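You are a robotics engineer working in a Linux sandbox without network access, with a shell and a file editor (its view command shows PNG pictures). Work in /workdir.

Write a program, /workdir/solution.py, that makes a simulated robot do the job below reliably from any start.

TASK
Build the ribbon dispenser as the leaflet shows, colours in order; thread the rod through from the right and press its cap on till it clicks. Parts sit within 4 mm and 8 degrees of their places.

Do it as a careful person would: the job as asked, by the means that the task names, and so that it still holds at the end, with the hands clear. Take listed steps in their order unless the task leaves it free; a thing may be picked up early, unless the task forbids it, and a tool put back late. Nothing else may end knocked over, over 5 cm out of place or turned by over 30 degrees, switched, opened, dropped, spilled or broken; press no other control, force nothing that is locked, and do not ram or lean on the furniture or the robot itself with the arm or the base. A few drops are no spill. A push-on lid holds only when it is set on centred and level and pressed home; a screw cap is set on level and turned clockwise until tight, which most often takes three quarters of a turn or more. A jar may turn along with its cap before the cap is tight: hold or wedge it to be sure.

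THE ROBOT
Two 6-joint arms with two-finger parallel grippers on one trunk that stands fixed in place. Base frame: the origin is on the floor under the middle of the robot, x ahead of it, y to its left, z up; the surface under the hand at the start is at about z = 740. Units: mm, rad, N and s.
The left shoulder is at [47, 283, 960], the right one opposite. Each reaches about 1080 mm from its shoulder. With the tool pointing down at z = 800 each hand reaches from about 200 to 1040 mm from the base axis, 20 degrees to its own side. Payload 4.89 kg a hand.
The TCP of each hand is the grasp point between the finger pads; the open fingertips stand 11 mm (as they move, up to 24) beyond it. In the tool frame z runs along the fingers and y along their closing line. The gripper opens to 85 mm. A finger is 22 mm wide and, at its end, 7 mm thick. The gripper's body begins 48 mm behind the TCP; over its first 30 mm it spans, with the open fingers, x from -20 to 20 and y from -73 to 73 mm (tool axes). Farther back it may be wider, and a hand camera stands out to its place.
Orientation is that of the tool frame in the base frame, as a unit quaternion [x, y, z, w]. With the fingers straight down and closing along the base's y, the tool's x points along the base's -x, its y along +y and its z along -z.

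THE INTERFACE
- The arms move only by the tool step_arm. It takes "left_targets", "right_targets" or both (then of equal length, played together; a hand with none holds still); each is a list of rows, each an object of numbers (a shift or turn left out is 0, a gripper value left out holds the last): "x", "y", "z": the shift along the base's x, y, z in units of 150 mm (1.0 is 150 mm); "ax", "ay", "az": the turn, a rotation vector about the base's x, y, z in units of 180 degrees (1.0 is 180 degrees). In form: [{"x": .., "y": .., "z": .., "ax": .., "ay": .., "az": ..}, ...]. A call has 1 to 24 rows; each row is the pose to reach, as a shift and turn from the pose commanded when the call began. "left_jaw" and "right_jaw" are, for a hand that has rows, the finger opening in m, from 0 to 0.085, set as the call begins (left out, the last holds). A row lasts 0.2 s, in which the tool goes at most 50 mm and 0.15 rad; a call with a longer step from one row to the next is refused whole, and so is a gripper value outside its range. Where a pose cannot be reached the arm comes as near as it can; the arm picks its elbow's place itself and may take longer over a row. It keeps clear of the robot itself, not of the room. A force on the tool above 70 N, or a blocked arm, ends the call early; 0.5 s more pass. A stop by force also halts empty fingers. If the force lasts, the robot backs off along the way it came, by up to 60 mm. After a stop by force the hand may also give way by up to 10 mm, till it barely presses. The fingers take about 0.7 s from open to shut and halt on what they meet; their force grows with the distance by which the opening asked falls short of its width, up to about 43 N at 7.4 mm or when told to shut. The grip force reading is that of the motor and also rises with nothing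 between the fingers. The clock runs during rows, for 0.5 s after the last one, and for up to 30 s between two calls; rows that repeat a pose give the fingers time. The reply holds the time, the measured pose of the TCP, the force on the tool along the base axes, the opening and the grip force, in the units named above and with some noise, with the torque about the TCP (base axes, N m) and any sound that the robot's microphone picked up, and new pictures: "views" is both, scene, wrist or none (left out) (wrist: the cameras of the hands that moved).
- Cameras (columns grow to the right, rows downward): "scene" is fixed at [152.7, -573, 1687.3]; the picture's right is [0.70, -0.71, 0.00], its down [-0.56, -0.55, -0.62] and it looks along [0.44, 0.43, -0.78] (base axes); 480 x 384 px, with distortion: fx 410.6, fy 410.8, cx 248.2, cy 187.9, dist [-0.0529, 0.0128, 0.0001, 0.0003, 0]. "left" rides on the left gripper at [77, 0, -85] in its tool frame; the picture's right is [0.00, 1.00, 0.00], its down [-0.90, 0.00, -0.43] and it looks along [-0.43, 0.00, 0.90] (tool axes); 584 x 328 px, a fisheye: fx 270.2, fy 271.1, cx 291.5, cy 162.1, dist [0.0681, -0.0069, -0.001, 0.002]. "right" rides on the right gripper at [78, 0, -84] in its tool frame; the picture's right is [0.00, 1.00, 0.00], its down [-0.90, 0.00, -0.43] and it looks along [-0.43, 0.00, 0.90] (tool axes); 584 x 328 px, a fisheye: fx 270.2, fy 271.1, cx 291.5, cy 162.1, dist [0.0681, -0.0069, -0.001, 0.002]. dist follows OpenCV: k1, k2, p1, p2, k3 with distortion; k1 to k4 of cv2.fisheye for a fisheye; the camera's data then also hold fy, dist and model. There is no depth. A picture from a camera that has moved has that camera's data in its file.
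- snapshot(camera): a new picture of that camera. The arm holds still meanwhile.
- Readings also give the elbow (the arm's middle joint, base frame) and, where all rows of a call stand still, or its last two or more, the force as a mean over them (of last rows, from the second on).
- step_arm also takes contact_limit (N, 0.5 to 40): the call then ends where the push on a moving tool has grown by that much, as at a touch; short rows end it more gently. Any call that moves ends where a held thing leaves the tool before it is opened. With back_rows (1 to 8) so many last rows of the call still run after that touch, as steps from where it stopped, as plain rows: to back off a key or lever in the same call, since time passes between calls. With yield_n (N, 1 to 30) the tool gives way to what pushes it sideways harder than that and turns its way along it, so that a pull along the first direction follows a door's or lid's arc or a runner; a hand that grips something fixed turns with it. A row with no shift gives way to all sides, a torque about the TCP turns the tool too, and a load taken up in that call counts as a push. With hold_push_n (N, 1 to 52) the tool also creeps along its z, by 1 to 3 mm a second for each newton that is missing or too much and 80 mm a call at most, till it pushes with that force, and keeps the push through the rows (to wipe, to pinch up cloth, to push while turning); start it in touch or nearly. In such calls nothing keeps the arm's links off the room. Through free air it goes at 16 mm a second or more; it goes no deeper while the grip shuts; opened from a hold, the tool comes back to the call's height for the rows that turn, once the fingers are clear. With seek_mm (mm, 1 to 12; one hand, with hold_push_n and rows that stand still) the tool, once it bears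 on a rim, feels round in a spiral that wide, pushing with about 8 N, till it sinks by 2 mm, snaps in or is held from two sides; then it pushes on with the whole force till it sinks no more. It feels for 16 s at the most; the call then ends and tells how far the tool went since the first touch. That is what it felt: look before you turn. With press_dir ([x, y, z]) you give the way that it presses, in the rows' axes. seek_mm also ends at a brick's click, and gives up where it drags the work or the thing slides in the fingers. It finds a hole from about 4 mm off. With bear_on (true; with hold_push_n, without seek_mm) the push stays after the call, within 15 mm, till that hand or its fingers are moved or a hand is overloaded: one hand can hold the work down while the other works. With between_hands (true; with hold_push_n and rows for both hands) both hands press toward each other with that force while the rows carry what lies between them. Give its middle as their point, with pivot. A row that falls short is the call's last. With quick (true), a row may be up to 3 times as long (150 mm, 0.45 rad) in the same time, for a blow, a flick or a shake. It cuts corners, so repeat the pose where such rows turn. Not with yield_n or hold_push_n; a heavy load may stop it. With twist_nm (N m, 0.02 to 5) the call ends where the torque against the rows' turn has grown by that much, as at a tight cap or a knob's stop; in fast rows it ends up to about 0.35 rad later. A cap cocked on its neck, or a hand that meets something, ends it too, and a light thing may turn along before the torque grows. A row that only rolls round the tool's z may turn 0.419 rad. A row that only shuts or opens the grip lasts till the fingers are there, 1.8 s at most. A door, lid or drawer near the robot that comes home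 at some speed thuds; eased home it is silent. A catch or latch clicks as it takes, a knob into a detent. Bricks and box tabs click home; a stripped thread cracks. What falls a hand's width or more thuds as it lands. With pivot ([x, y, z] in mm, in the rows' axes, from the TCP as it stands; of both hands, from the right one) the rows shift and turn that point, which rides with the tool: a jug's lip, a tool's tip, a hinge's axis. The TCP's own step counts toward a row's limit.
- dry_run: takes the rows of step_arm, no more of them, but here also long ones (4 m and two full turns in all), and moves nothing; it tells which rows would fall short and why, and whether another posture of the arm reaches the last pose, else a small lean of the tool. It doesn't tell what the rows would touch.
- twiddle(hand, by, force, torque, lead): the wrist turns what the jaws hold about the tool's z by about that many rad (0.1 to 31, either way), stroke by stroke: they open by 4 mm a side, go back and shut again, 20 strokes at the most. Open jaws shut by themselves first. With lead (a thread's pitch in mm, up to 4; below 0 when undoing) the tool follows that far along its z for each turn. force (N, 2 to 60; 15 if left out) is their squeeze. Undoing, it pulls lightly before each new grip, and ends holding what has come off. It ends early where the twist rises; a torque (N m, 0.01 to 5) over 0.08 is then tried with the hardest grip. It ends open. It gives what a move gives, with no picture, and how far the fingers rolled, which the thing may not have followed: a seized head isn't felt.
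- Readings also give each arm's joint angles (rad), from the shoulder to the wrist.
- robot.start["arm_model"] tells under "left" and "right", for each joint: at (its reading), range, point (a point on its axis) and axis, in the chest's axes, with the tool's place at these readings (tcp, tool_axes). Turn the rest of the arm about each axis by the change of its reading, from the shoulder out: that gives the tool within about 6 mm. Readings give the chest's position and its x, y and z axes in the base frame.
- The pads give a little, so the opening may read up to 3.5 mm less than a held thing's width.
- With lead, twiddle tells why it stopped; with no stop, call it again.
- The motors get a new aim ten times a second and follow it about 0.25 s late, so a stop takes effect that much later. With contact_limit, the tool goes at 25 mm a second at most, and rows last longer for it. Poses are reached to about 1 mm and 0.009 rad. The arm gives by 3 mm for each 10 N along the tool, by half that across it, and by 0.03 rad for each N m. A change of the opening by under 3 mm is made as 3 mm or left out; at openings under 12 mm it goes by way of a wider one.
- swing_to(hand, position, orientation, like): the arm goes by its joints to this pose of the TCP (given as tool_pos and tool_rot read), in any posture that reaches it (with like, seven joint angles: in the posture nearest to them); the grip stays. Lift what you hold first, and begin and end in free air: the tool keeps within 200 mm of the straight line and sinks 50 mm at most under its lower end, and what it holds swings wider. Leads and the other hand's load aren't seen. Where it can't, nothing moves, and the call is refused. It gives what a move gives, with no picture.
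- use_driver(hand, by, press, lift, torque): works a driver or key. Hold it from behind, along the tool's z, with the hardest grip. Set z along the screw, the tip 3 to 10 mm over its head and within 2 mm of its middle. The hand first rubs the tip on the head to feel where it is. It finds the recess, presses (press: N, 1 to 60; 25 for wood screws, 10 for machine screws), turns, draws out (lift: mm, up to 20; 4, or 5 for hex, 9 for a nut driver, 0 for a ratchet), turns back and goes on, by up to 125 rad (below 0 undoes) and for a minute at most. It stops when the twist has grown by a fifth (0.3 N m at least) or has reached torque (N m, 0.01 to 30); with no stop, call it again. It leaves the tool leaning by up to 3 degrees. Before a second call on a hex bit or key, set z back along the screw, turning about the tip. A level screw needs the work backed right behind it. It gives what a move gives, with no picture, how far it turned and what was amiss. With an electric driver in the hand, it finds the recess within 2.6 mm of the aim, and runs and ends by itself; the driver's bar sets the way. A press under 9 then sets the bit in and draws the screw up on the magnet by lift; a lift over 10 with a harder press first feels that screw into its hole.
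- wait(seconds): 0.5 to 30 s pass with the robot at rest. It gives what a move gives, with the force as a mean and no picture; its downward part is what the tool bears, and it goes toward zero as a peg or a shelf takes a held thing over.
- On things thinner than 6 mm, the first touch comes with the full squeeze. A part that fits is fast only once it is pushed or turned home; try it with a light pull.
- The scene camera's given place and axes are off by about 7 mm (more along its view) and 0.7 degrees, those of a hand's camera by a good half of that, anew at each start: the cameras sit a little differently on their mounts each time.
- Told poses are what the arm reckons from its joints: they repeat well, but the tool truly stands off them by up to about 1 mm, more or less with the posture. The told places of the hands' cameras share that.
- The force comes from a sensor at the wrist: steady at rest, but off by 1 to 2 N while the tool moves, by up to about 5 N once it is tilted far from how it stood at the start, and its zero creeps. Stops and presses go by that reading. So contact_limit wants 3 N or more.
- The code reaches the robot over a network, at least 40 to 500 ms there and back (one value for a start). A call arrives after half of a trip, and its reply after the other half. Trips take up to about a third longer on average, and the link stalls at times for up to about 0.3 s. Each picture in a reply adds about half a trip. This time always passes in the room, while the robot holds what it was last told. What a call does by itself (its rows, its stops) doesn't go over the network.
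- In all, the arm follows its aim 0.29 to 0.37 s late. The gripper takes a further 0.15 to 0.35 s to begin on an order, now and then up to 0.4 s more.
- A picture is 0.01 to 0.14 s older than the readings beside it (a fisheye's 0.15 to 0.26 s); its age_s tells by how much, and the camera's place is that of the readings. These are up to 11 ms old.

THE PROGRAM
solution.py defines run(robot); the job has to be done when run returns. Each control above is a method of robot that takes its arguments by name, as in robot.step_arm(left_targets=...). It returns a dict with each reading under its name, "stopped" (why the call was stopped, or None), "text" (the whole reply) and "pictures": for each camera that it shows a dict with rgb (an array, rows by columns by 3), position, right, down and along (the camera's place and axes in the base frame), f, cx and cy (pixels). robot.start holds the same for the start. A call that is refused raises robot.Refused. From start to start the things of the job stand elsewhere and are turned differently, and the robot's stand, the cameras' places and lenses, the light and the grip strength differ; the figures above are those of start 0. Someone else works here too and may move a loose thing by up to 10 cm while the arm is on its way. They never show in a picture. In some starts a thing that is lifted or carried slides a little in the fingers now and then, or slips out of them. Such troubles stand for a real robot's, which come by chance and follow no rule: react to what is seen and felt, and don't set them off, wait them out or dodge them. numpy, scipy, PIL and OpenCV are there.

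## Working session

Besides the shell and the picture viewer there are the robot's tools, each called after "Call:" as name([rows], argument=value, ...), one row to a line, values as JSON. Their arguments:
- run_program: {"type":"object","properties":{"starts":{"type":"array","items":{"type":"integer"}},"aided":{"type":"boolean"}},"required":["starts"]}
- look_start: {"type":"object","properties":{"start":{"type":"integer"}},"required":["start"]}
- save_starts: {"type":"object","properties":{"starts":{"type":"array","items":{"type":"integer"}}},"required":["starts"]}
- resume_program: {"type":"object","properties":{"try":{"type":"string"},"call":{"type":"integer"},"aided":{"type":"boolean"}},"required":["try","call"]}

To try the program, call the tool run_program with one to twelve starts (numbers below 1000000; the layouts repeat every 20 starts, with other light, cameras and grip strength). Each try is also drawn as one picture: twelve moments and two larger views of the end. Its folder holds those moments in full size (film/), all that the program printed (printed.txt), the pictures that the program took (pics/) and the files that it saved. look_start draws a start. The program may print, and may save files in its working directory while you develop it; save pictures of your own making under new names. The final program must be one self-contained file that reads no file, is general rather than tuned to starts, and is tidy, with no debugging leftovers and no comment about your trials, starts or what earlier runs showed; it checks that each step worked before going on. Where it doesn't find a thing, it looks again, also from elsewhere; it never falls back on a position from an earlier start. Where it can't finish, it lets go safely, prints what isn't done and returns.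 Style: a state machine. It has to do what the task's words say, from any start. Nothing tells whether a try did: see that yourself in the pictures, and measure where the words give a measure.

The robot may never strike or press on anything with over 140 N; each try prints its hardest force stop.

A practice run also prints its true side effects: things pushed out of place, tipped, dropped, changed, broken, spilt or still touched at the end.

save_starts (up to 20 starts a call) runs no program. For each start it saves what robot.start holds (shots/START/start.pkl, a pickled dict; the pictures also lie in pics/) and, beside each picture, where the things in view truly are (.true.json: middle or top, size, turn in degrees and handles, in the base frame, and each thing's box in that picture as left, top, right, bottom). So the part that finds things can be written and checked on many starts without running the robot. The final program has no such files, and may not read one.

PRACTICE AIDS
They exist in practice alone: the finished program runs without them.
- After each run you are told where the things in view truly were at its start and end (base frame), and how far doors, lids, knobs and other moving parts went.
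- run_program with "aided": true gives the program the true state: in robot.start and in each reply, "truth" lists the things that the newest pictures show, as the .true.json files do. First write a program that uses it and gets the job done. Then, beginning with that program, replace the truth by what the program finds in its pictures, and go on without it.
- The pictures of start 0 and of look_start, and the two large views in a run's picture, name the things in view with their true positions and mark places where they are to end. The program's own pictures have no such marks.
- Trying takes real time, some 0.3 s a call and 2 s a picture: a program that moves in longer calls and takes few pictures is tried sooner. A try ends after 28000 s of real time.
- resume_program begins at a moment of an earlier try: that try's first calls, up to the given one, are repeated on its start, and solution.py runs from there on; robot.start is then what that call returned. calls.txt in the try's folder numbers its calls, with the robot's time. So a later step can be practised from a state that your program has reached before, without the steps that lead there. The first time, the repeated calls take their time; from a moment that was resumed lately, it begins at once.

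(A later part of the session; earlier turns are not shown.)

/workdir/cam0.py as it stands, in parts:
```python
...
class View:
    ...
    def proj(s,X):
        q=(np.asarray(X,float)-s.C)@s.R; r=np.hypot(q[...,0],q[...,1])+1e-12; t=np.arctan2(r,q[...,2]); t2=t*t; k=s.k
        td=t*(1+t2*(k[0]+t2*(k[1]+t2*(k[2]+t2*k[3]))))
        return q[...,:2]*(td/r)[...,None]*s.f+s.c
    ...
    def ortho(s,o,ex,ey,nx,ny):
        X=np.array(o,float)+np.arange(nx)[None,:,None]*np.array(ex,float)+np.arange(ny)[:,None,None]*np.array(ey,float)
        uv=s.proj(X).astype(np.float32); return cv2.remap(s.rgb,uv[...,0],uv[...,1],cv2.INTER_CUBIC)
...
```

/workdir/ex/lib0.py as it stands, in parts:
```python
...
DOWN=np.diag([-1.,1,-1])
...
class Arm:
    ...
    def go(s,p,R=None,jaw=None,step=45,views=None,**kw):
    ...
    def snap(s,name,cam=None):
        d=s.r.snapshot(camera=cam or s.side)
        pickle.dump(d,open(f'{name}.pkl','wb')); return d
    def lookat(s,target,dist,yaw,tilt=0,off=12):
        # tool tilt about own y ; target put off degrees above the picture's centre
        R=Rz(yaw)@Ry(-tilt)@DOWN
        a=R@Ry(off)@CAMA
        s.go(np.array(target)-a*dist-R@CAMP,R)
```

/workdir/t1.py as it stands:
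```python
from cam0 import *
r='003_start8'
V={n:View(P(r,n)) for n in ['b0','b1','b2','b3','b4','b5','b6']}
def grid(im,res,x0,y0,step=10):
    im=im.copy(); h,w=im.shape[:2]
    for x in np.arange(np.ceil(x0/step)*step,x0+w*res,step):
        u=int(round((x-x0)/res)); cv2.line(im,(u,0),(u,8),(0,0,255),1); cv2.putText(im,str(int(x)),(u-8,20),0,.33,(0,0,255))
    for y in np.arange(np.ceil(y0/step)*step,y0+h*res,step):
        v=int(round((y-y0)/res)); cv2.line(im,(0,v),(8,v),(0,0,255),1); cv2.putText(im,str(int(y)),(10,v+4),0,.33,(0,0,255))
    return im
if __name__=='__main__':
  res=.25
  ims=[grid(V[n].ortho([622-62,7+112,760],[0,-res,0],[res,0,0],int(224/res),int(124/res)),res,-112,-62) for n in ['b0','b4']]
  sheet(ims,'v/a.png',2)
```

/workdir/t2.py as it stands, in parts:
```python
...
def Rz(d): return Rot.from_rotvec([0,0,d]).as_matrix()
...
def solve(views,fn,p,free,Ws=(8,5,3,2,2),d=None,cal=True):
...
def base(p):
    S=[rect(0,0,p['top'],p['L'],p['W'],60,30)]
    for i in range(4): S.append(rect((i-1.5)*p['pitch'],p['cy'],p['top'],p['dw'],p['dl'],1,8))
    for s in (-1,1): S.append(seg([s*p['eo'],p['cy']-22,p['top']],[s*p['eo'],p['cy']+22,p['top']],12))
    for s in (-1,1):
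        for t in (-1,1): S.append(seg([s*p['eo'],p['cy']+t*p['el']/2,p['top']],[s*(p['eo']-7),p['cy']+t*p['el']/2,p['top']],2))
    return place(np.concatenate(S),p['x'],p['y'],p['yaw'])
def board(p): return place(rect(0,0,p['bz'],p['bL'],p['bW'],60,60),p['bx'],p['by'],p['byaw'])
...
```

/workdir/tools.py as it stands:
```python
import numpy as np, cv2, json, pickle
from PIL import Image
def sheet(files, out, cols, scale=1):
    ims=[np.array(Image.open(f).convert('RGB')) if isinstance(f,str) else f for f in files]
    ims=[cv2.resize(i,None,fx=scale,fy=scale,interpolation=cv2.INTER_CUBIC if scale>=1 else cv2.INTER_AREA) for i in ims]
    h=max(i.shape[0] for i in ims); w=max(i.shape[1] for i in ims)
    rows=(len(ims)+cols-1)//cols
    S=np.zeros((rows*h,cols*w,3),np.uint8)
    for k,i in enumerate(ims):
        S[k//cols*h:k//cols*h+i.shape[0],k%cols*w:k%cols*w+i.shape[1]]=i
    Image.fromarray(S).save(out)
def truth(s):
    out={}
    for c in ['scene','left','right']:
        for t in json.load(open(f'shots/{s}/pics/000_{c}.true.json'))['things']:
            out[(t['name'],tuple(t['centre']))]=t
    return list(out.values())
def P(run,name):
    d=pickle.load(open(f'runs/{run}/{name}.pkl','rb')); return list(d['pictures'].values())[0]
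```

View /workdir/v/a.png

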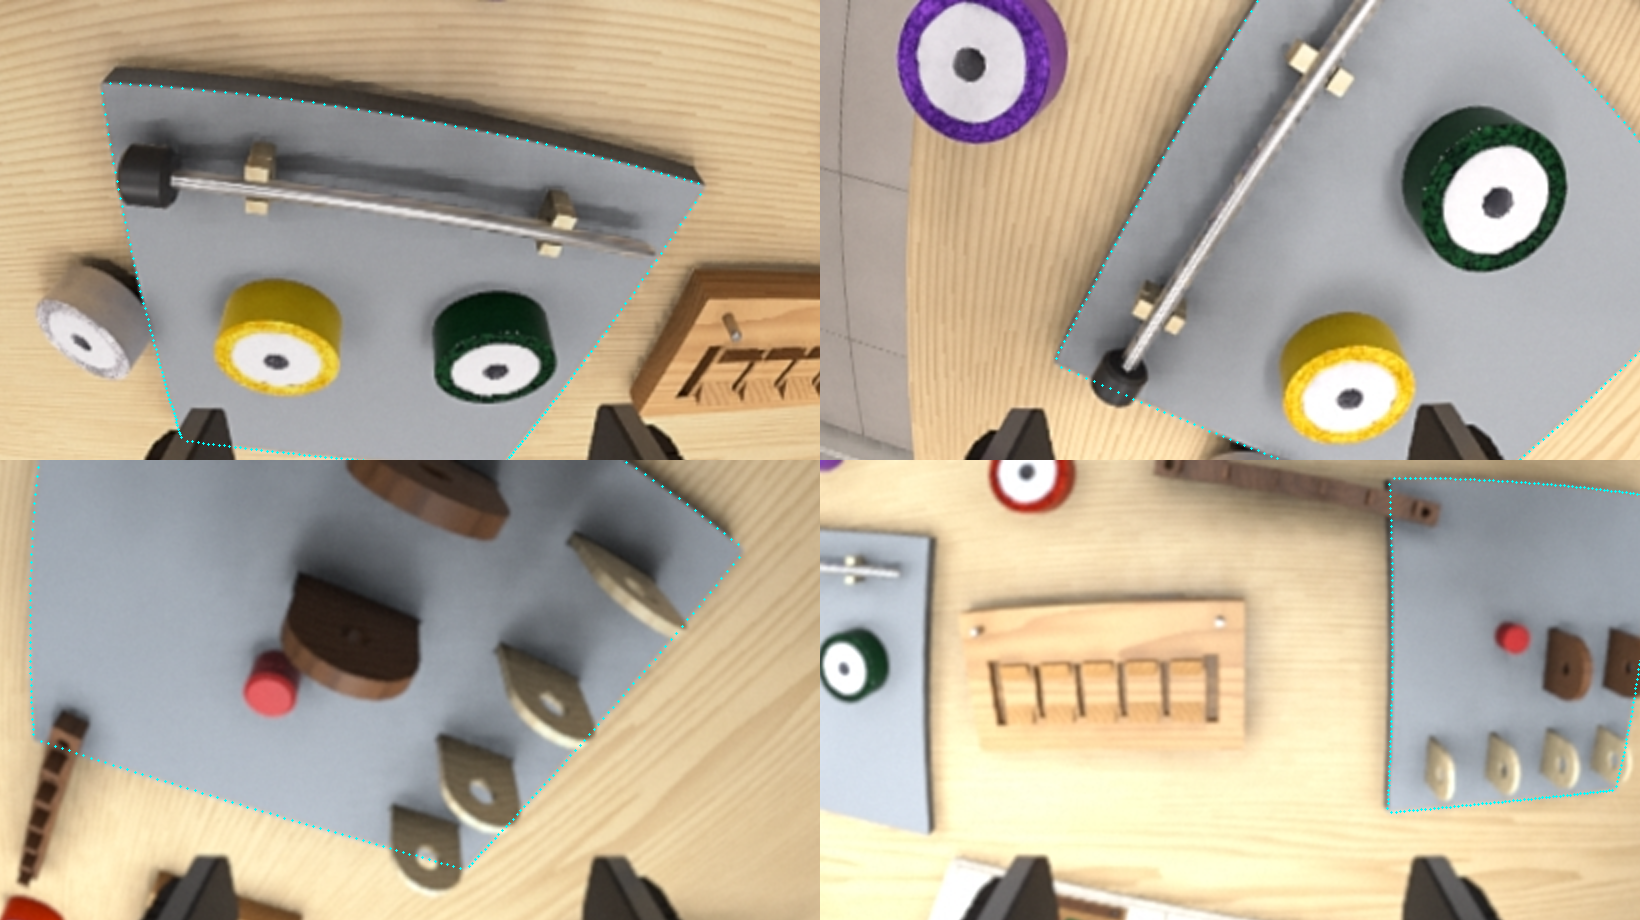

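```bash
cd /workdir; cat > t3.py <<'E'
from t2 import *
from t1 import grid
r='003_start8'
dl=np.r_[-1.51,4.27,-7.27,np.radians([-.247,-.046,-.229])]; dr=np.load('v/dr.npy')
V={n:View(P(r,n),dr if n[0]=='e' else dl) for n in ['a0','b0','b1','b2','b3','b4','b5','b6','c0','c1','c2','c3','d0','d1','d2','e0','e1','e2','e3','e4']}
p=dict(top=760,L=210,W=110,pitch=32,cy=8,dw=5,dl=41,eo=86.3,el=51,x=620.85,y=7,yaw=-1.565)
vs=[V[n] for n in V if n[0] in 'ab']
_,p=solve(vs,base,p,['x','y','yaw','top','pitch','cy','dw','dl','eo','el','L','W'],d=dl,cal=False,Ws=(3,2,2))
R=Rz(p['yaw']); o=np.array([p['x'],p['y'],0]); ex,ey,ez=R.T
ims=[]; res=.15
# wedge side faces: planes x=const
for n,x in [('b3',36),('b6',-36),('b3',68)]:
    ims.append(grid(V[n].ortho(o+x*ex-25*ey+[0,0,780],ey*res,-ez*res,450,220),res,-25,-780,5))
for n,y in [('b1',-40)]:
    ims.append(grid(V[n].ortho(o+y*ey+50*ex+[0,0,785],ex*res,-ez*res,450,220),res,50,-785,5))
ims.append(grid(V['b0'].ortho(o-ey*55+ex*50+[0,0,776],ex*res,ey*res,450,220),res,50,-55,5))
ims.append(grid(V['b0'].ortho(o-ey*22+ex*30+[0,0,767],ex*res,ey*res,450,220),res,30,-22,5))
ims.append(grid(V['b0'].ortho(o-ey*22+ex*30+[0,0,760],ex*res,ey*res,450,220),res,30,-22,5))
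ims.append(grid(V['b4'].ortho(o-ey*22+ex*-70+[0,0,760],ex*res,ey*res,450,220),res,-70,-22,5))
sheet(ims,'v/a.png',4)
# plates
R=Rz(np.radians(-84.7)); ex,ey,ez=R.T; ims=[]; res=.18
for n,c,s in [('c2',[599.3,357.6],-4),('c3',[593.7,418],4),('c2',[683,318.3],-2),('c2',[678,372],-2)]:
    ims.append(grid(V[n].ortho(np.r_[c,812]+s*ex-35*ey,ey*res,-ez*res,400,380),res,-35,-812,5))
sheet(ims,'v/b.png',4)
E
python3 t3.py
```

```text
1824 med 0.339 [-1.51  4.27 -7.27] [-0.247 -0.046 -0.229] {'x': 620.876, 'y': 7.015, 'yaw': -1.565, 'top': 761.854, 'pitch': 31.933, 'cy': 8.331, 'dw': 4.661, 'dl': 41.495, 'eo': 85.916, 'el': 50.727, 'L': 210.122, 'W': 109.395}
```

View /workdir/v/a.png

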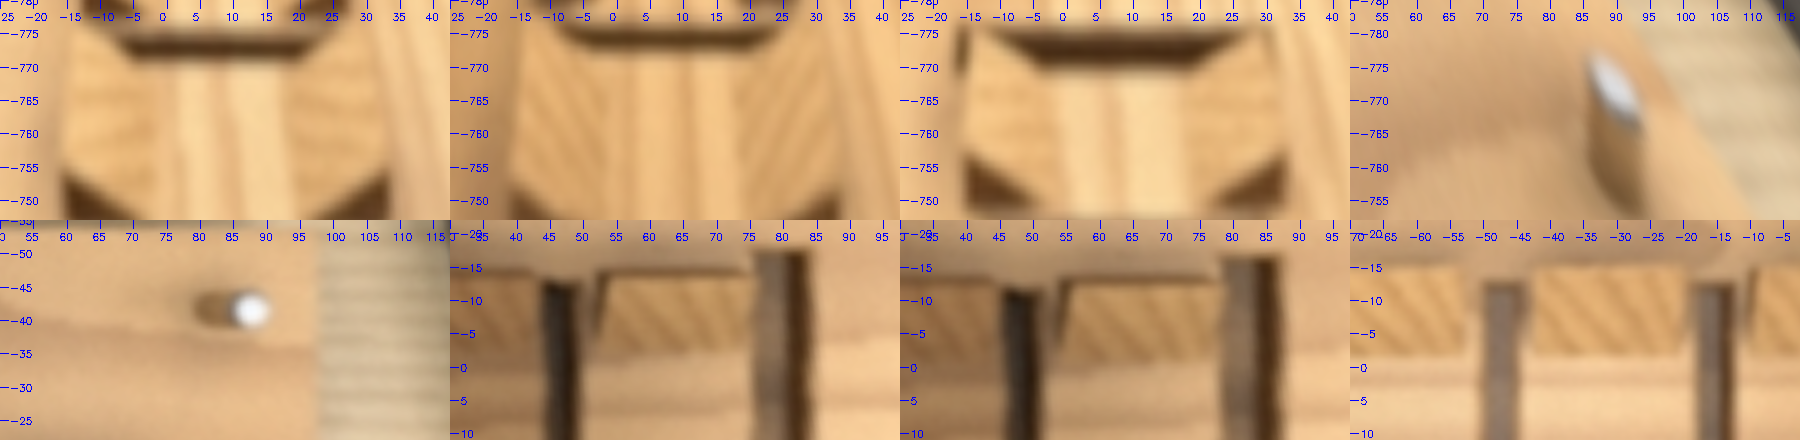

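View /workdir/v/b.png

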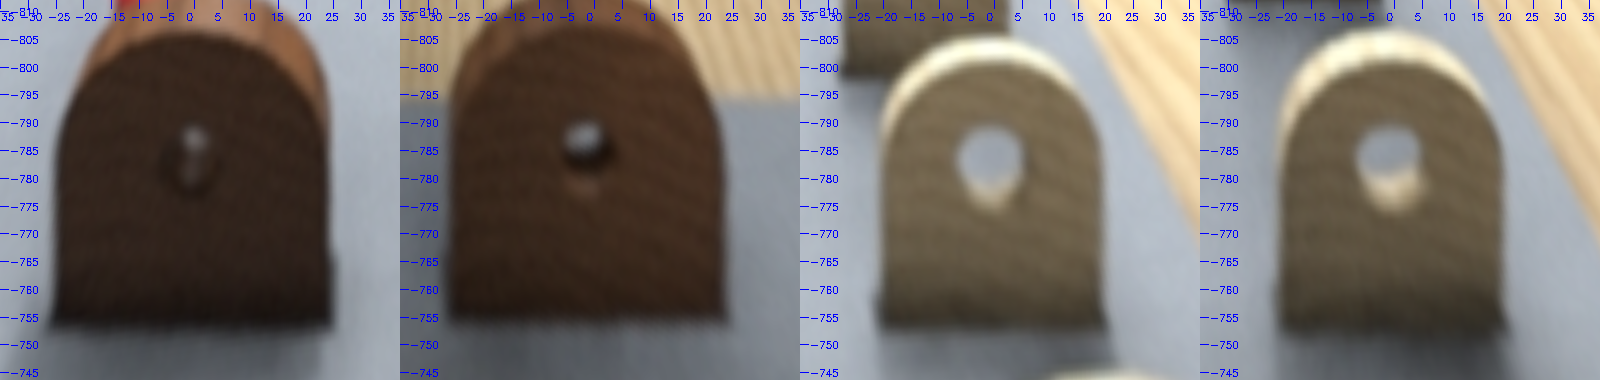

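```bash
cd /workdir; cat > ex/e2.py <<'E'
def pr(d,s):
    print('   ',{k[len(s)+1:]:v for k,v in d.items() if k.startswith(s+'_') and k[len(s)+1:] in ('tool_pos','contact_force','wrist_torque','finger_gap','finger_force')},d['stopped'])
def run(robot):
    L=Arm(robot,'left'); R=Arm(robot,'right')
    R.go([600,-200,950],jaw=57)
    L.lookat([600,-200,1010],260,-90,55); L.snap('g0')
    R.go([600,-200,950],Rz(-90)@DOWN); L.snap('g1')
    R.go([600,-350,1000],DOWN)
    L.go([600,100,950],DOWN)
    L.lookat([599,358,785],125,-85,25,off=5); L.snap('p0')
    L.go(L.cp+[0,0,60]); L.lookat([688,265,785],130,-85,25,off=5); L.snap('p1')
    L.go([600,200,950]); 
    L.lookat([688,265,782],150,80,42,off=0); L.snap('p2')
    L.go(L.cp+[0,0,60])
    L.lookat([599,358,782],170,90,42,off=0); L.snap('p3')
    L.go(L.cp+[0,0,60])
    L.lookat([629,7,765],135,90,42,off=0); L.snap('w0')
    L.go([600,7,900],DOWN,jaw=0)
    L.go([585,7,795]); d=L.go([585,7,775],contact_limit=4); pr(d,'left'); print(d['text'])
    d=robot.wait(seconds=1); pr(d,'left')
    L.go([585,7,820],jaw=47);L.go([585,7,795]); d=L.go([585,7,775],contact_limit=4); pr(d,'left')
    d=robot.wait(seconds=1); pr(d,'left')
    L.go([629.3,7,820],jaw=60); L.go([629.3,7,790]); L.snap('k0'); d=L.go([629.3,7,785]); pr(d,'left')
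    d=L.go(L.cp,jaw=0); pr(d,'left');  d=robot.wait(seconds=1); pr(d,'left')
    d=L.go(L.cp+[0,0,50],step=15); pr(d,'left'); d=robot.wait(seconds=1); pr(d,'left'); L.snap('k1'); L.snap('k2','scene')
    d=L.go(L.cp+[60,20,0],Rz(45)@DOWN); pr(d,'left')
    d=L.go(L.cp+[0,0,-44]); d=L.go(L.cp+[0,0,-10],contact_limit=4); pr(d,'left')
    d=L.go(L.cp,jaw=60); L.go(L.cp+[0,0,100]); L.snap('k3')
    # table and board
    L.go([520,60,850],DOWN,jaw=0); L.go([520,60,772]); d=L.go([520,60,750],contact_limit=4); pr(d,'left');d=robot.wait(seconds=1); pr(d,'left')
    L.go([520,60,900])
E
cat ex/lib0.py ex/e2.py > solution.py
```

```text
(no output)
```

Call:
run_program(starts=[8])

```text
start 8: the program ran to its end; ended at 84 s after 50 calls; force stops 0; side effects: none; picture: runs/004_start8/film.png
truly, at the start (base frame, mm): dispenser base middle [622.0, 7.0, 758.0], turned -90.0 degrees; end plate middle [594.0, 418.0, 776.0], turned -85.0 degrees; end plate middle [599.0, 358.0, 776.0], turned -85.0 degrees; plywood divider middle [673.0, 426.0, 773.0], turned -85.0 degrees; plywood divider middle [678.0, 372.0, 773.0], turned -85.0 degrees; plywood divider middle [683.0, 318.0, 773.0], turned -85.0 degrees; plywood divider middle [688.0, 265.0, 773.0], turned -85.0 degrees; taped ribbon roll middle [584.0, -399.0, 759.0], turned 84.0 degrees; taped ribbon roll middle [599.0, -200.0, 766.0], turned 49.0 degrees; taped ribbon roll middle [472.0, -36.0, 752.0], turned 8.0 degrees; taped ribbon roll middle [589.0, -301.0, 766.0], turned -102.0 degrees; taped ribbon roll middle [412.0, -219.0, 752.0], turned -80.0 degrees; headed rod middle [513.0, -241.0, 768.0], turned -106.0 degrees; ribbon guide middle [486.0, 147.0, 761.0], turned -99.0 degrees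; rod cap middle [583.0, 314.0, 764.0], turned -10.0 degrees; ribbon board middle [613.0, -260.0, 755.0], turned -102.0 degrees
truly, at the end (base frame, mm): dispenser base middle [684.0, 21.0, 758.0], turned -45.0 degrees; end plate middle [594.0, 418.0, 776.0], turned -85.0 degrees; end plate middle [599.0, 358.0, 776.0], turned -85.0 degrees; plywood divider middle [673.0, 426.0, 773.0], turned -85.0 degrees; plywood divider middle [678.0, 372.0, 773.0], turned -85.0 degrees; plywood divider middle [683.0, 318.0, 773.0], turned -85.0 degrees; plywood divider middle [688.0, 265.0, 773.0], turned -85.0 degrees; taped ribbon roll middle [584.0, -399.0, 759.0], turned 84.0 degrees; taped ribbon roll middle [599.0, -200.0, 766.0], turned 49.0 degrees; taped ribbon roll middle [472.0, -36.0, 752.0], turned 8.0 degrees; taped ribbon roll middle [589.0, -301.0, 766.0], turned -102.0 degrees; taped ribbon roll middle [412.0, -219.0, 752.0], turned -80.0 degrees; headed rod middle [513.0, -241.0, 768.0], turned -106.0 degrees; ribbon guide middle [486.0, 147.0, 761.0], turned -99.0 degrees; rod cap middle [583.0, 314.0, 764.0], turned -10.0 degrees; ribbon board middle [613.0, -260.0, 755.0], turned -102.0 degrees
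ger_force': 33.6} None
    {'tool_pos': [629.2, 7.3, 785.6], 'contact_force': [0.1, -0.9, 2.3], 'wrist_torque': [0.19, 0.05, 0.06], 'finger_gap': 21.1, 'finger_force': 34.0} None
left go [629.3   7.  835. ] err [-0.6  0.  -0.4] [-0.12 -0.23 -0.  ] t 64.0
    {'tool_pos': [628.7, 7.0, 834.6], 'contact_force': [-0.8, -0.2, -6.9], 'wrist_torque': [0.02, -0.15, -0.02], 'finger_gap': 21.1, 'finger_force': 33.5} None
    {'tool_pos': [628.7, 7.1, 834.6], 'contact_force': [-0.8, -0.2, -6.8], 'wrist_torque': [0.04, -0.15, -0.02], 'finger_gap': 21.1, 'finger_force': 33.5} None
left go [689.3  27.  835. ] err [ 0.1  0.2 -0.7] [ 0.04 -0.11  0.03] t 68.8
    {'tool_pos': [689.4, 27.2, 834.3], 'contact_force': [-1.0, -0.1, -6.1], 'wrist_torque': [0.03, -0.2, 0.0], 'finger_gap': 20.7, 'finger_force': 33.6} None
left go [689.3  27.  791. ] err [-0.3 -0.5  0.1] [ 0.04 -0.11  0.03] t 70.0
STOP stopped in row 1 (left hand): the force on the tool changed by as much as was asked; the commanded pose now lies on the row's line, as far along as the tool got
left go [689.3  27.  781. ] err [-0.1 -0.4  4.6] [-0.11 -0.04  0.03] t 71.6
    {'tool_pos': [689.2, 26.6, 785.6], 'contact_force': [-1.5, 0.6, -4.7], 'wrist_torque': [-0.18, -0.09, -0.1], 'finger_gap': 21.1, 'finger_force': 33.5} stopped in row 1 (left hand): the force on the tool changed by as much as was asked; the commanded pose now lies on the row's line, as far along as the tool got
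left go [689.2  26.6 785.6] err [0.1 0.  0. ] [0. 0. 0.] t 73.3
left go [689.2  26.6 885.6] err [0.  0.5 0.3] [ 0.04 -0.11  0.  ] t 74.9
left go [520.  60. 850.] err [-0.3  0.6  0.2] [ 0.23 -0.34  0.23] t 77.5
left go [520.  60. 772.] err [0.3 0.8 1. ] [ 0.23 -0.23  0.23] t 78.8
STOP stopped in row 1 (left hand): the force on the tool changed by as much as was asked; the commanded pose now lies on the row's line, as far along as the tool got
left go [520.  60. 750.] err [ 0.   0.5 13.5] [ 0.23 -0.23  0.23] t 80.4
    {'tool_pos': [520.0, 60.5, 763.5], 'contact_force': [-0.5, 0.2, 1.7], 'wrist_torque': [0.0, -0.02, 0.0], 'finger_gap': 0.0, 'finger_force': 25.2} stopped in row 1 (left hand): the force on the tool changed by as much as was asked; the commanded pose now lies on the row's line, as far along as the tool got
    {'tool_pos': [520.0, 60.5, 763.5], 'contact_force': [-0.2, 0.3, 0.5], 'wrist_torque': [-0.03, -0.04, 0.0], 'finger_gap': 0.0, 'finger_force': 24.7} None
left go [520.  60. 900.] err [0.  0.  0.3] [-0.23  0.23  0.  ] t 84.0
```

```bash
cd /workdir; grep -v "^left go\|^right go" runs/004_start8/printed.txt | cut -c1-200 | head -40; python3 -c "
from tools import *
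r='004_start8'
sheet([P(r,n)['rgb'][::-1,::-1][40:,120:470] for n in ['g0','g1']]+[P(r,n)['rgb'][:250,120:470] for n in ['p0','p1','p2','p3','w0','k0']],'v/a.png',4,1.4)
"
```

```text
STOP stopped in row 1 (left hand): the force on the tool changed by as much as was asked; the commanded pose now lies on the row's line, as far along as the tool got
    {'tool_pos': [585.2, 6.7, 785.4], 'contact_force': [0.1, -0.5, 0.2], 'wrist_torque': [0.03, -0.03, 0.0], 'finger_gap': 0.0, 'finger_force': 27.6} stopped in row 1 (left hand): the force on the too
clock: 45.1
left_tool_pos: [585.2, 6.7, 785.4]
left_tool_rot: [-0.002, 1.0, 0.0, 0.0]
left_contact_force: [0.1, -0.5, 0.2]
left_wrist_torque: [0.03, -0.03, 0.0]
left_finger_gap: 0.0
left_finger_force: 27.6
left_joint angles: [0.464, 0.675, 0.0, 1.637, 2.311, 1.569, 0.469]
left_elbow: [293.8, 294.8, 1291.8]
right_tool_pos: [599.7, -350.2, 999.9]
right_tool_rot: [0.001, 1.0, 0.001, 0.001]
right_contact_force: [-0.1, 0.1, -0.1]
right_wrist_torque: [-0.01, -0.01, 0.0]
right_finger_gap: 57.1
right_finger_force: 0.1
right_joint angles: [-0.12, 0.143, 0.0, 1.791, 1.934, 1.569, -0.12]
right_elbow: [121.2, -420.0, 1380.9]
left joints allow a turn about the tool's z of: [3.491, -2.443]
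chest position: [-0.0, 0.1, 959.9]
chest axes: [[1.0, 0.0, 0.0], [0.0, 1.0, 0.0], [0.0, 0.0, 1.0]]
stopped in row 1 (left hand): the force on the tool changed by as much as was asked; the commanded pose now lies on the row's line, as far along as the tool got
    {'tool_pos': [585.1, 6.8, 785.4], 'contact_force': [-0.4, -0.5, 0.2], 'wrist_torque': [0.04, -0.05, -0.01], 'finger_gap': 0.0, 'finger_force': 27.8} None
STOP stopped in row 1 (left hand): the force on the tool changed by as much as was asked; the commanded pose now lies on the row's line, as far along as the tool got
    {'tool_pos': [585.2, 7.1, 782.9], 'contact_force': [-0.5, -0.3, 0.6], 'wrist_torque': [0.03, -0.09, 0.0], 'finger_gap': 47.3, 'finger_force': 0.2} stopped in row 1 (left hand): the force on the to
    {'tool_pos': [585.1, 7.1, 782.9], 'contact_force': [-0.6, -0.3, 0.5], 'wrist_torque': [0.02, -0.12, 0.0], 'finger_gap': 47.3, 'finger_force': 0.0} None
    {'tool_pos': [629.1, 7.0, 784.8], 'contact_force': [-0.7, -0.7, -0.4], 'wrist_torque': [0.09, -0.1, 0.0], 'finger_gap': 59.8, 'finger_force': 0.1} None
    {'tool_pos': [629.1, 7.3, 785.6], 'contact_force': [-0.8, -0.5, 2.7], 'wrist_torque': [0.15, 0.04, 0.08], 'finger_gap': 21.1, 'finger_force': 33.6} None
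    {'tool_pos': [629.2, 7.3, 785.6], 'contact_force': [0.1, -0.9, 2.3], 'wrist_torque': [0.19, 0.05, 0.06], 'finger_gap': 21.1, 'finger_force': 34.0} None
    {'tool_pos': [628.7, 7.0, 834.6], 'contact_force': [-0.8, -0.2, -6.9], 'wrist_torque': [0.02, -0.15, -0.02], 'finger_gap': 21.1, 'finger_force': 33.5} None
    {'tool_pos': [628.7, 7.1, 834.6], 'contact_force': [-0.8, -0.2, -6.8], 'wrist_torque': [0.04, -0.15, -0.02], 'finger_gap': 21.1, 'finger_force': 33.5} None
    {'tool_pos': [689.4, 27.2, 834.3], 'contact_force': [-1.0, -0.1, -6.1], 'wrist_torque': [0.03, -0.2, 0.0], 'finger_gap': 20.7, 'finger_force': 33.6} None
STOP stopped in row 1 (left hand): the force on the tool changed by as much as was asked; the commanded pose now lies on the row's line, as far along as the tool got
    {'tool_pos': [689.2, 26.6, 785.6], 'contact_force': [-1.5, 0.6, -4.7], 'wrist_torque': [-0.18, -0.09, -0.1], 'finger_gap': 21.1, 'finger_force': 33.5} stopped in row 1 (left hand): the force on th
STOP stopped in row 1 (left hand): the force on the tool changed by as much as was asked; the commanded pose now lies on the row's line, as far along as the tool got
    {'tool_pos': [520.0, 60.5, 763.5], 'contact_force': [-0.5, 0.2, 1.7], 'wrist_torque': [0.0, -0.02, 0.0], 'finger_gap': 0.0, 'finger_force': 25.2} stopped in row 1 (left hand): the force on the too
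    {'tool_pos': [520.0, 60.5, 763.5], 'contact_force': [-0.2, 0.3, 0.5], 'wrist_torque': [-0.03, -0.04, 0.0], 'finger_gap': 0.0, 'finger_force': 24.7} None
```

View /workdir/v/a.png

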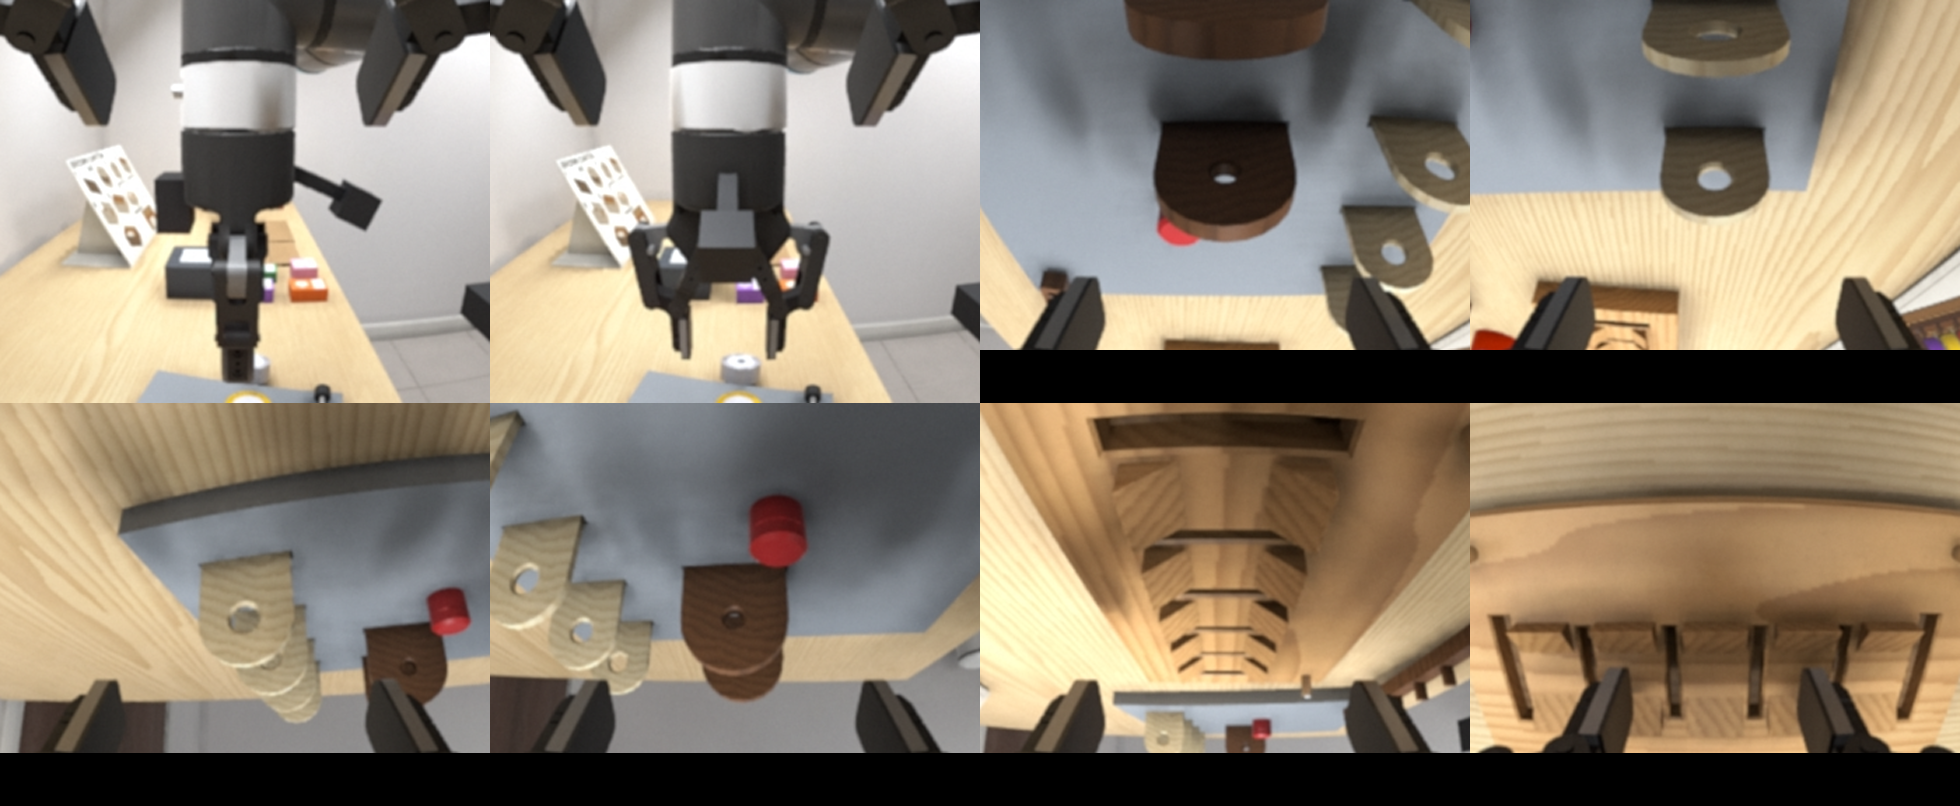

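```bash
cd /workdir; cat > t3.py <<'E'
from t2 import *
from t1 import grid
r='004_start8'
dl=np.r_[-1.51,4.27,-7.27,np.radians([-.247,-.046,-.229])]
V={n:View(P(r,n),dl) for n in ['g0','g1','p0','p1','p2','p3','w0','k0']}
res=.4
ims=[grid((255*(V[n].ortho([600+110,-200,950+170],[-res,0,0],[0,0,-res],550,520)/255.)**.6).astype(np.uint8),res,-110,-170) for n in ['g0','g1']]
ims.append(cv2.resize(V['w0'].rgb[:150,200:390],None,fx=3.4,fy=3.4,interpolation=cv2.INTER_CUBIC))
sheet(ims,'v/a.png',3)
R=Rz(np.radians(-84.7)); ex,ey,ez=R.T; ims=[]; res=.15
for n,c,s in [('p0',[599.3,357.6],-4),('p3',[599.3,357.6],4),('p1',[688,264.6],-2),('p2',[688,264.6],2)]:
    im=V[n].ortho(np.r_[c,812]+s*ex-30*ey,ey*res,-ez*res,400,420)
    ims.append(grid((255*(im/255.)**.7).astype(np.uint8),res,-30,-812,5))
sheet(ims,'v/b.png',4)
E
python3 t3.py
```

```text
(no output)
```

View /workdir/v/a.png

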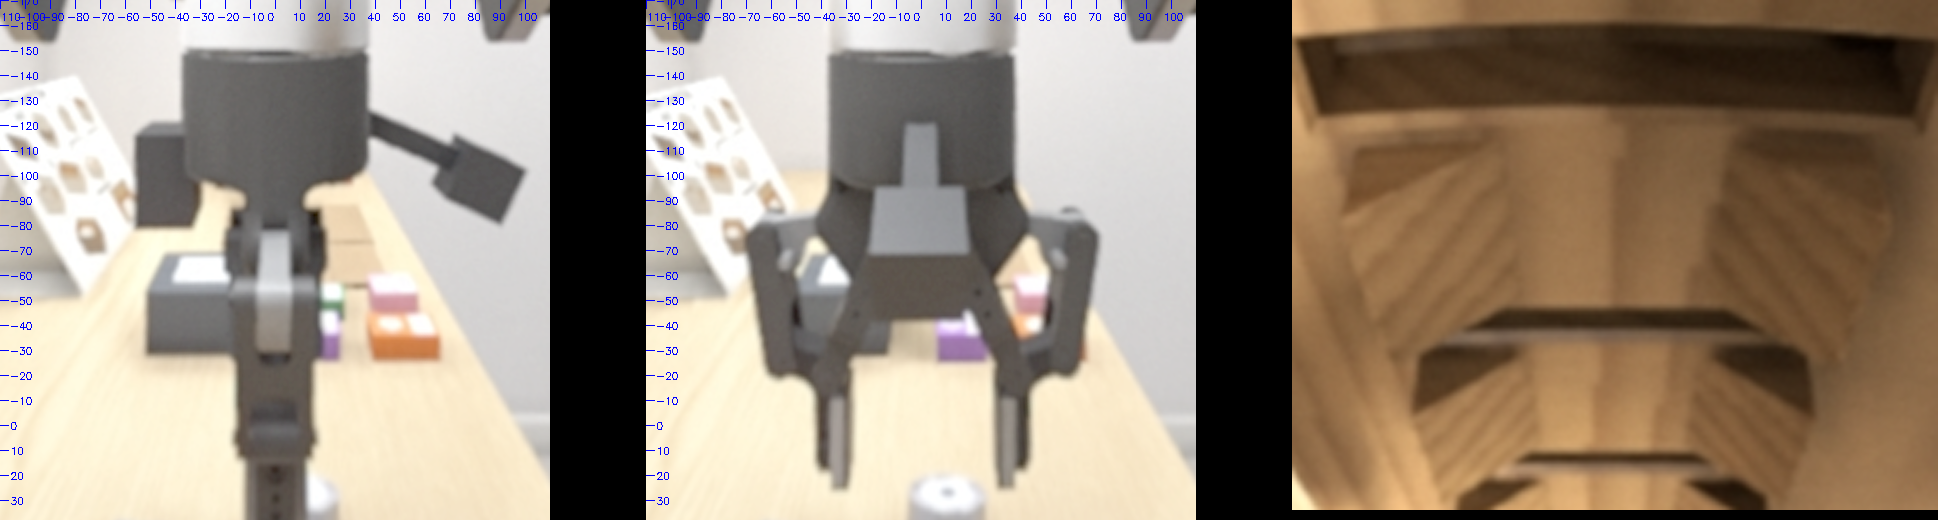

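View /workdir/v/b.png

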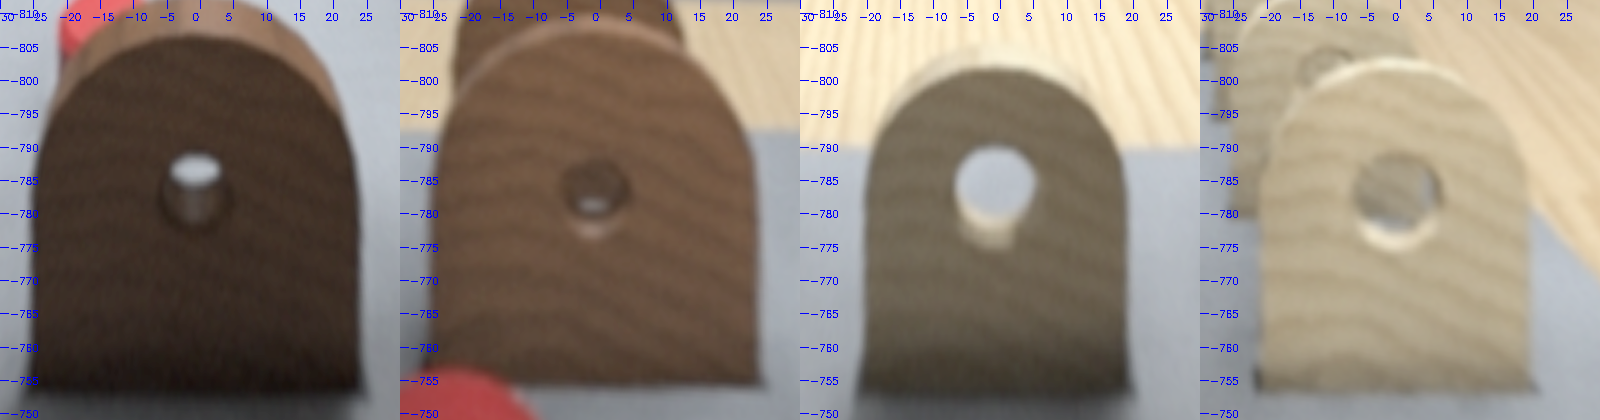

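```bash
cd /workdir
cat > t3.py <<'E'
from cam0 import *
import matplotlib; matplotlib.use('Agg'); import matplotlib.pyplot as plt
S={}
def add(k,v,X,ref):
    uv=v.proj(X)
    if 30<uv[0]<554 and 5<uv[1]<185:
        c=cv2.getRectSubPix(v.rgb,(3,3),tuple(uv)).reshape(-1,3).mean(0)
        l=np.log(c+8)-ref; S.setdefault(k,[]).append([l[0]-l[1],l[1]-l[2],l.mean()])
refs=[]
for s in range(20):
    d=pickle.load(open(f'shots/{s}/start.pkl','rb')); T=truth(s)
    for c in ('left','right'):
        v=View(d['pictures'][c]); px=v.rgb[10:190,60:520].reshape(-1,3).astype(float); l=np.log(px+8)
        m=(l[:,0]-l[:,2]>.2)&(px[:,0]>120); ref=np.median(l[m],0); refs.append(np.exp(ref)-8)
        for p in l[m][::3000]: q=p-ref; S.setdefault('table',[]).append([q[0]-q[1],q[1]-q[2],q.mean()])
        k=0
        for t in T:
            R=Rot.from_euler('z',t['yaw'],degrees=True).as_matrix(); c0=np.array(t['centre'])
            n=t['name']
            if n=='dispenser base':
                for q in [(-60,-35),(0,-35),(60,-35),(0,45),(-70,45),(70,45)]: add('base',v,c0+R@[*q,4],ref)
            if n=='ribbon board':
                for q in [(-60,-70),(90,0),(0,-65),(0,40)]: add('board',v,c0+R@[*q,-1],ref)
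            if n=='taped ribbon roll':
                if t['tilt']==0:
                    for a in range(4):
                        e=np.array([np.cos(a*1.57),np.sin(a*1.57),0]); add('disc',v,c0+e*13+[0,0,12.5],ref)
                        add('roll%d'%k,v,c0+e*24.5+[0,0,12.5],ref)
                k+=1
            if n in('end plate','rod cap','plywood divider'): add(n,v,c0+[0,0,8],ref)
            if n=='ribbon guide':
                for q in (-60,-30,0,30,60): add(n,v,c0+R@[q,0,0],ref)
print(np.round(refs).astype(int).tolist())
f,ax=plt.subplots(1,2,figsize=(17,8))
for i,(k,x) in enumerate(S.items()):
    x=np.array(x); ax[0].plot(x[:,0],x[:,1],'.+x'[i//10+ (k=='table')],label=k,ms=4); ax[1].plot(x[:,0]+x[:,1],x[:,2],'.+x'[i//10+(k=='table')],ms=4)
ax[0].legend(); ax[0].set_xlim(-1,1.6); ax[0].set_ylim(-1.4,1.8); ax[0].grid(); ax[1].grid(); ax[1].set_xlim(-1.2,1.5); plt.tight_layout(); plt.savefig('v/a.png',dpi=90)
E
python3 t3.py
```

```text
Traceback (most recent call last):
  File "/workdir/t3.py", line 2, in <module>
    import matplotlib; matplotlib.use('Agg'); import matplotlib.pyplot as plt
    ^^^^^^^^^^^^^^^^^
ModuleNotFoundError: No module named 'matplotlib'
```

```bash
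cd /workdir; cat >> tools.py <<'E'
def scatter(S,ix,xl,yl,W=800,H=700):
    im=np.full((H,W,3),255,np.uint8)
    cols=[(0,0,0),(230,120,0),(0,0,255),(0,200,200),(150,150,150),(0,160,0),(255,0,0),(200,200,0),(160,0,200),(110,60,0),(255,100,200),(100,200,100),(0,80,120),(255,160,120)]
    def f(x,y): return int((x-xl[0])/(xl[1]-xl[0])*W),int(H-(y-yl[0])/(yl[1]-yl[0])*H)
    for x in np.arange(-3,3,.2):
        cv2.line(im,f(x,-9),f(x,9),(225,225,225)); cv2.line(im,f(-9,x),f(9,x),(225,225,225))
        cv2.putText(im,'%.1f'%x,(f(x,0)[0],H-4),0,.35,(0,0,0)); cv2.putText(im,'%.1f'%x,(2,f(0,x)[1]),0,.35,(0,0,0))
    for i,(k,x) in enumerate(S.items()):
        for p in x: cv2.circle(im,f(*ix(p)),2,cols[i%14],-1)
        cv2.putText(im,k,(W-130,15+i*15),0,.45,cols[i%14])
    return im
E
sed -i '/matplotlib/d;/^f,ax/,$d' t3.py; cat >> t3.py <<'E'
sheet([scatter(S,lambda p:(p[0],p[1]),(-1.2,2),(-1.4,2)),scatter(S,lambda p:(p[0]+p[1],p[2]),(-1.2,1.6),(-2.2,.6))],'v/a.png',2)
E
python3 t3.py
```

```text
[[196, 162, 125], [193, 165, 132], [236, 212, 159], [205, 184, 139], [206, 171, 126], [245, 214, 166], [205, 179, 140], [212, 179, 137], [223, 199, 153], [206, 175, 131], [200, 167, 122], [241, 199, 149], [225, 179, 127], [246, 204, 156], [232, 185, 134], [227, 206, 161], [223, 194, 152], [231, 197, 153], [154, 131, 109], [238, 212, 162], [169, 153, 128], [250, 217, 162], [247, 217, 164], [248, 227, 175], [211, 198, 158], [210, 189, 151], [242, 207, 151], [199, 175, 135], [240, 203, 152], [234, 196, 147], [206, 161, 112], [227, 186, 138], [224, 182, 132], [241, 202, 152], [193, 157, 114], [187, 157, 117], [248, 210, 161], [249, 223, 172], [187, 162, 127], [178, 154, 122]]
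```

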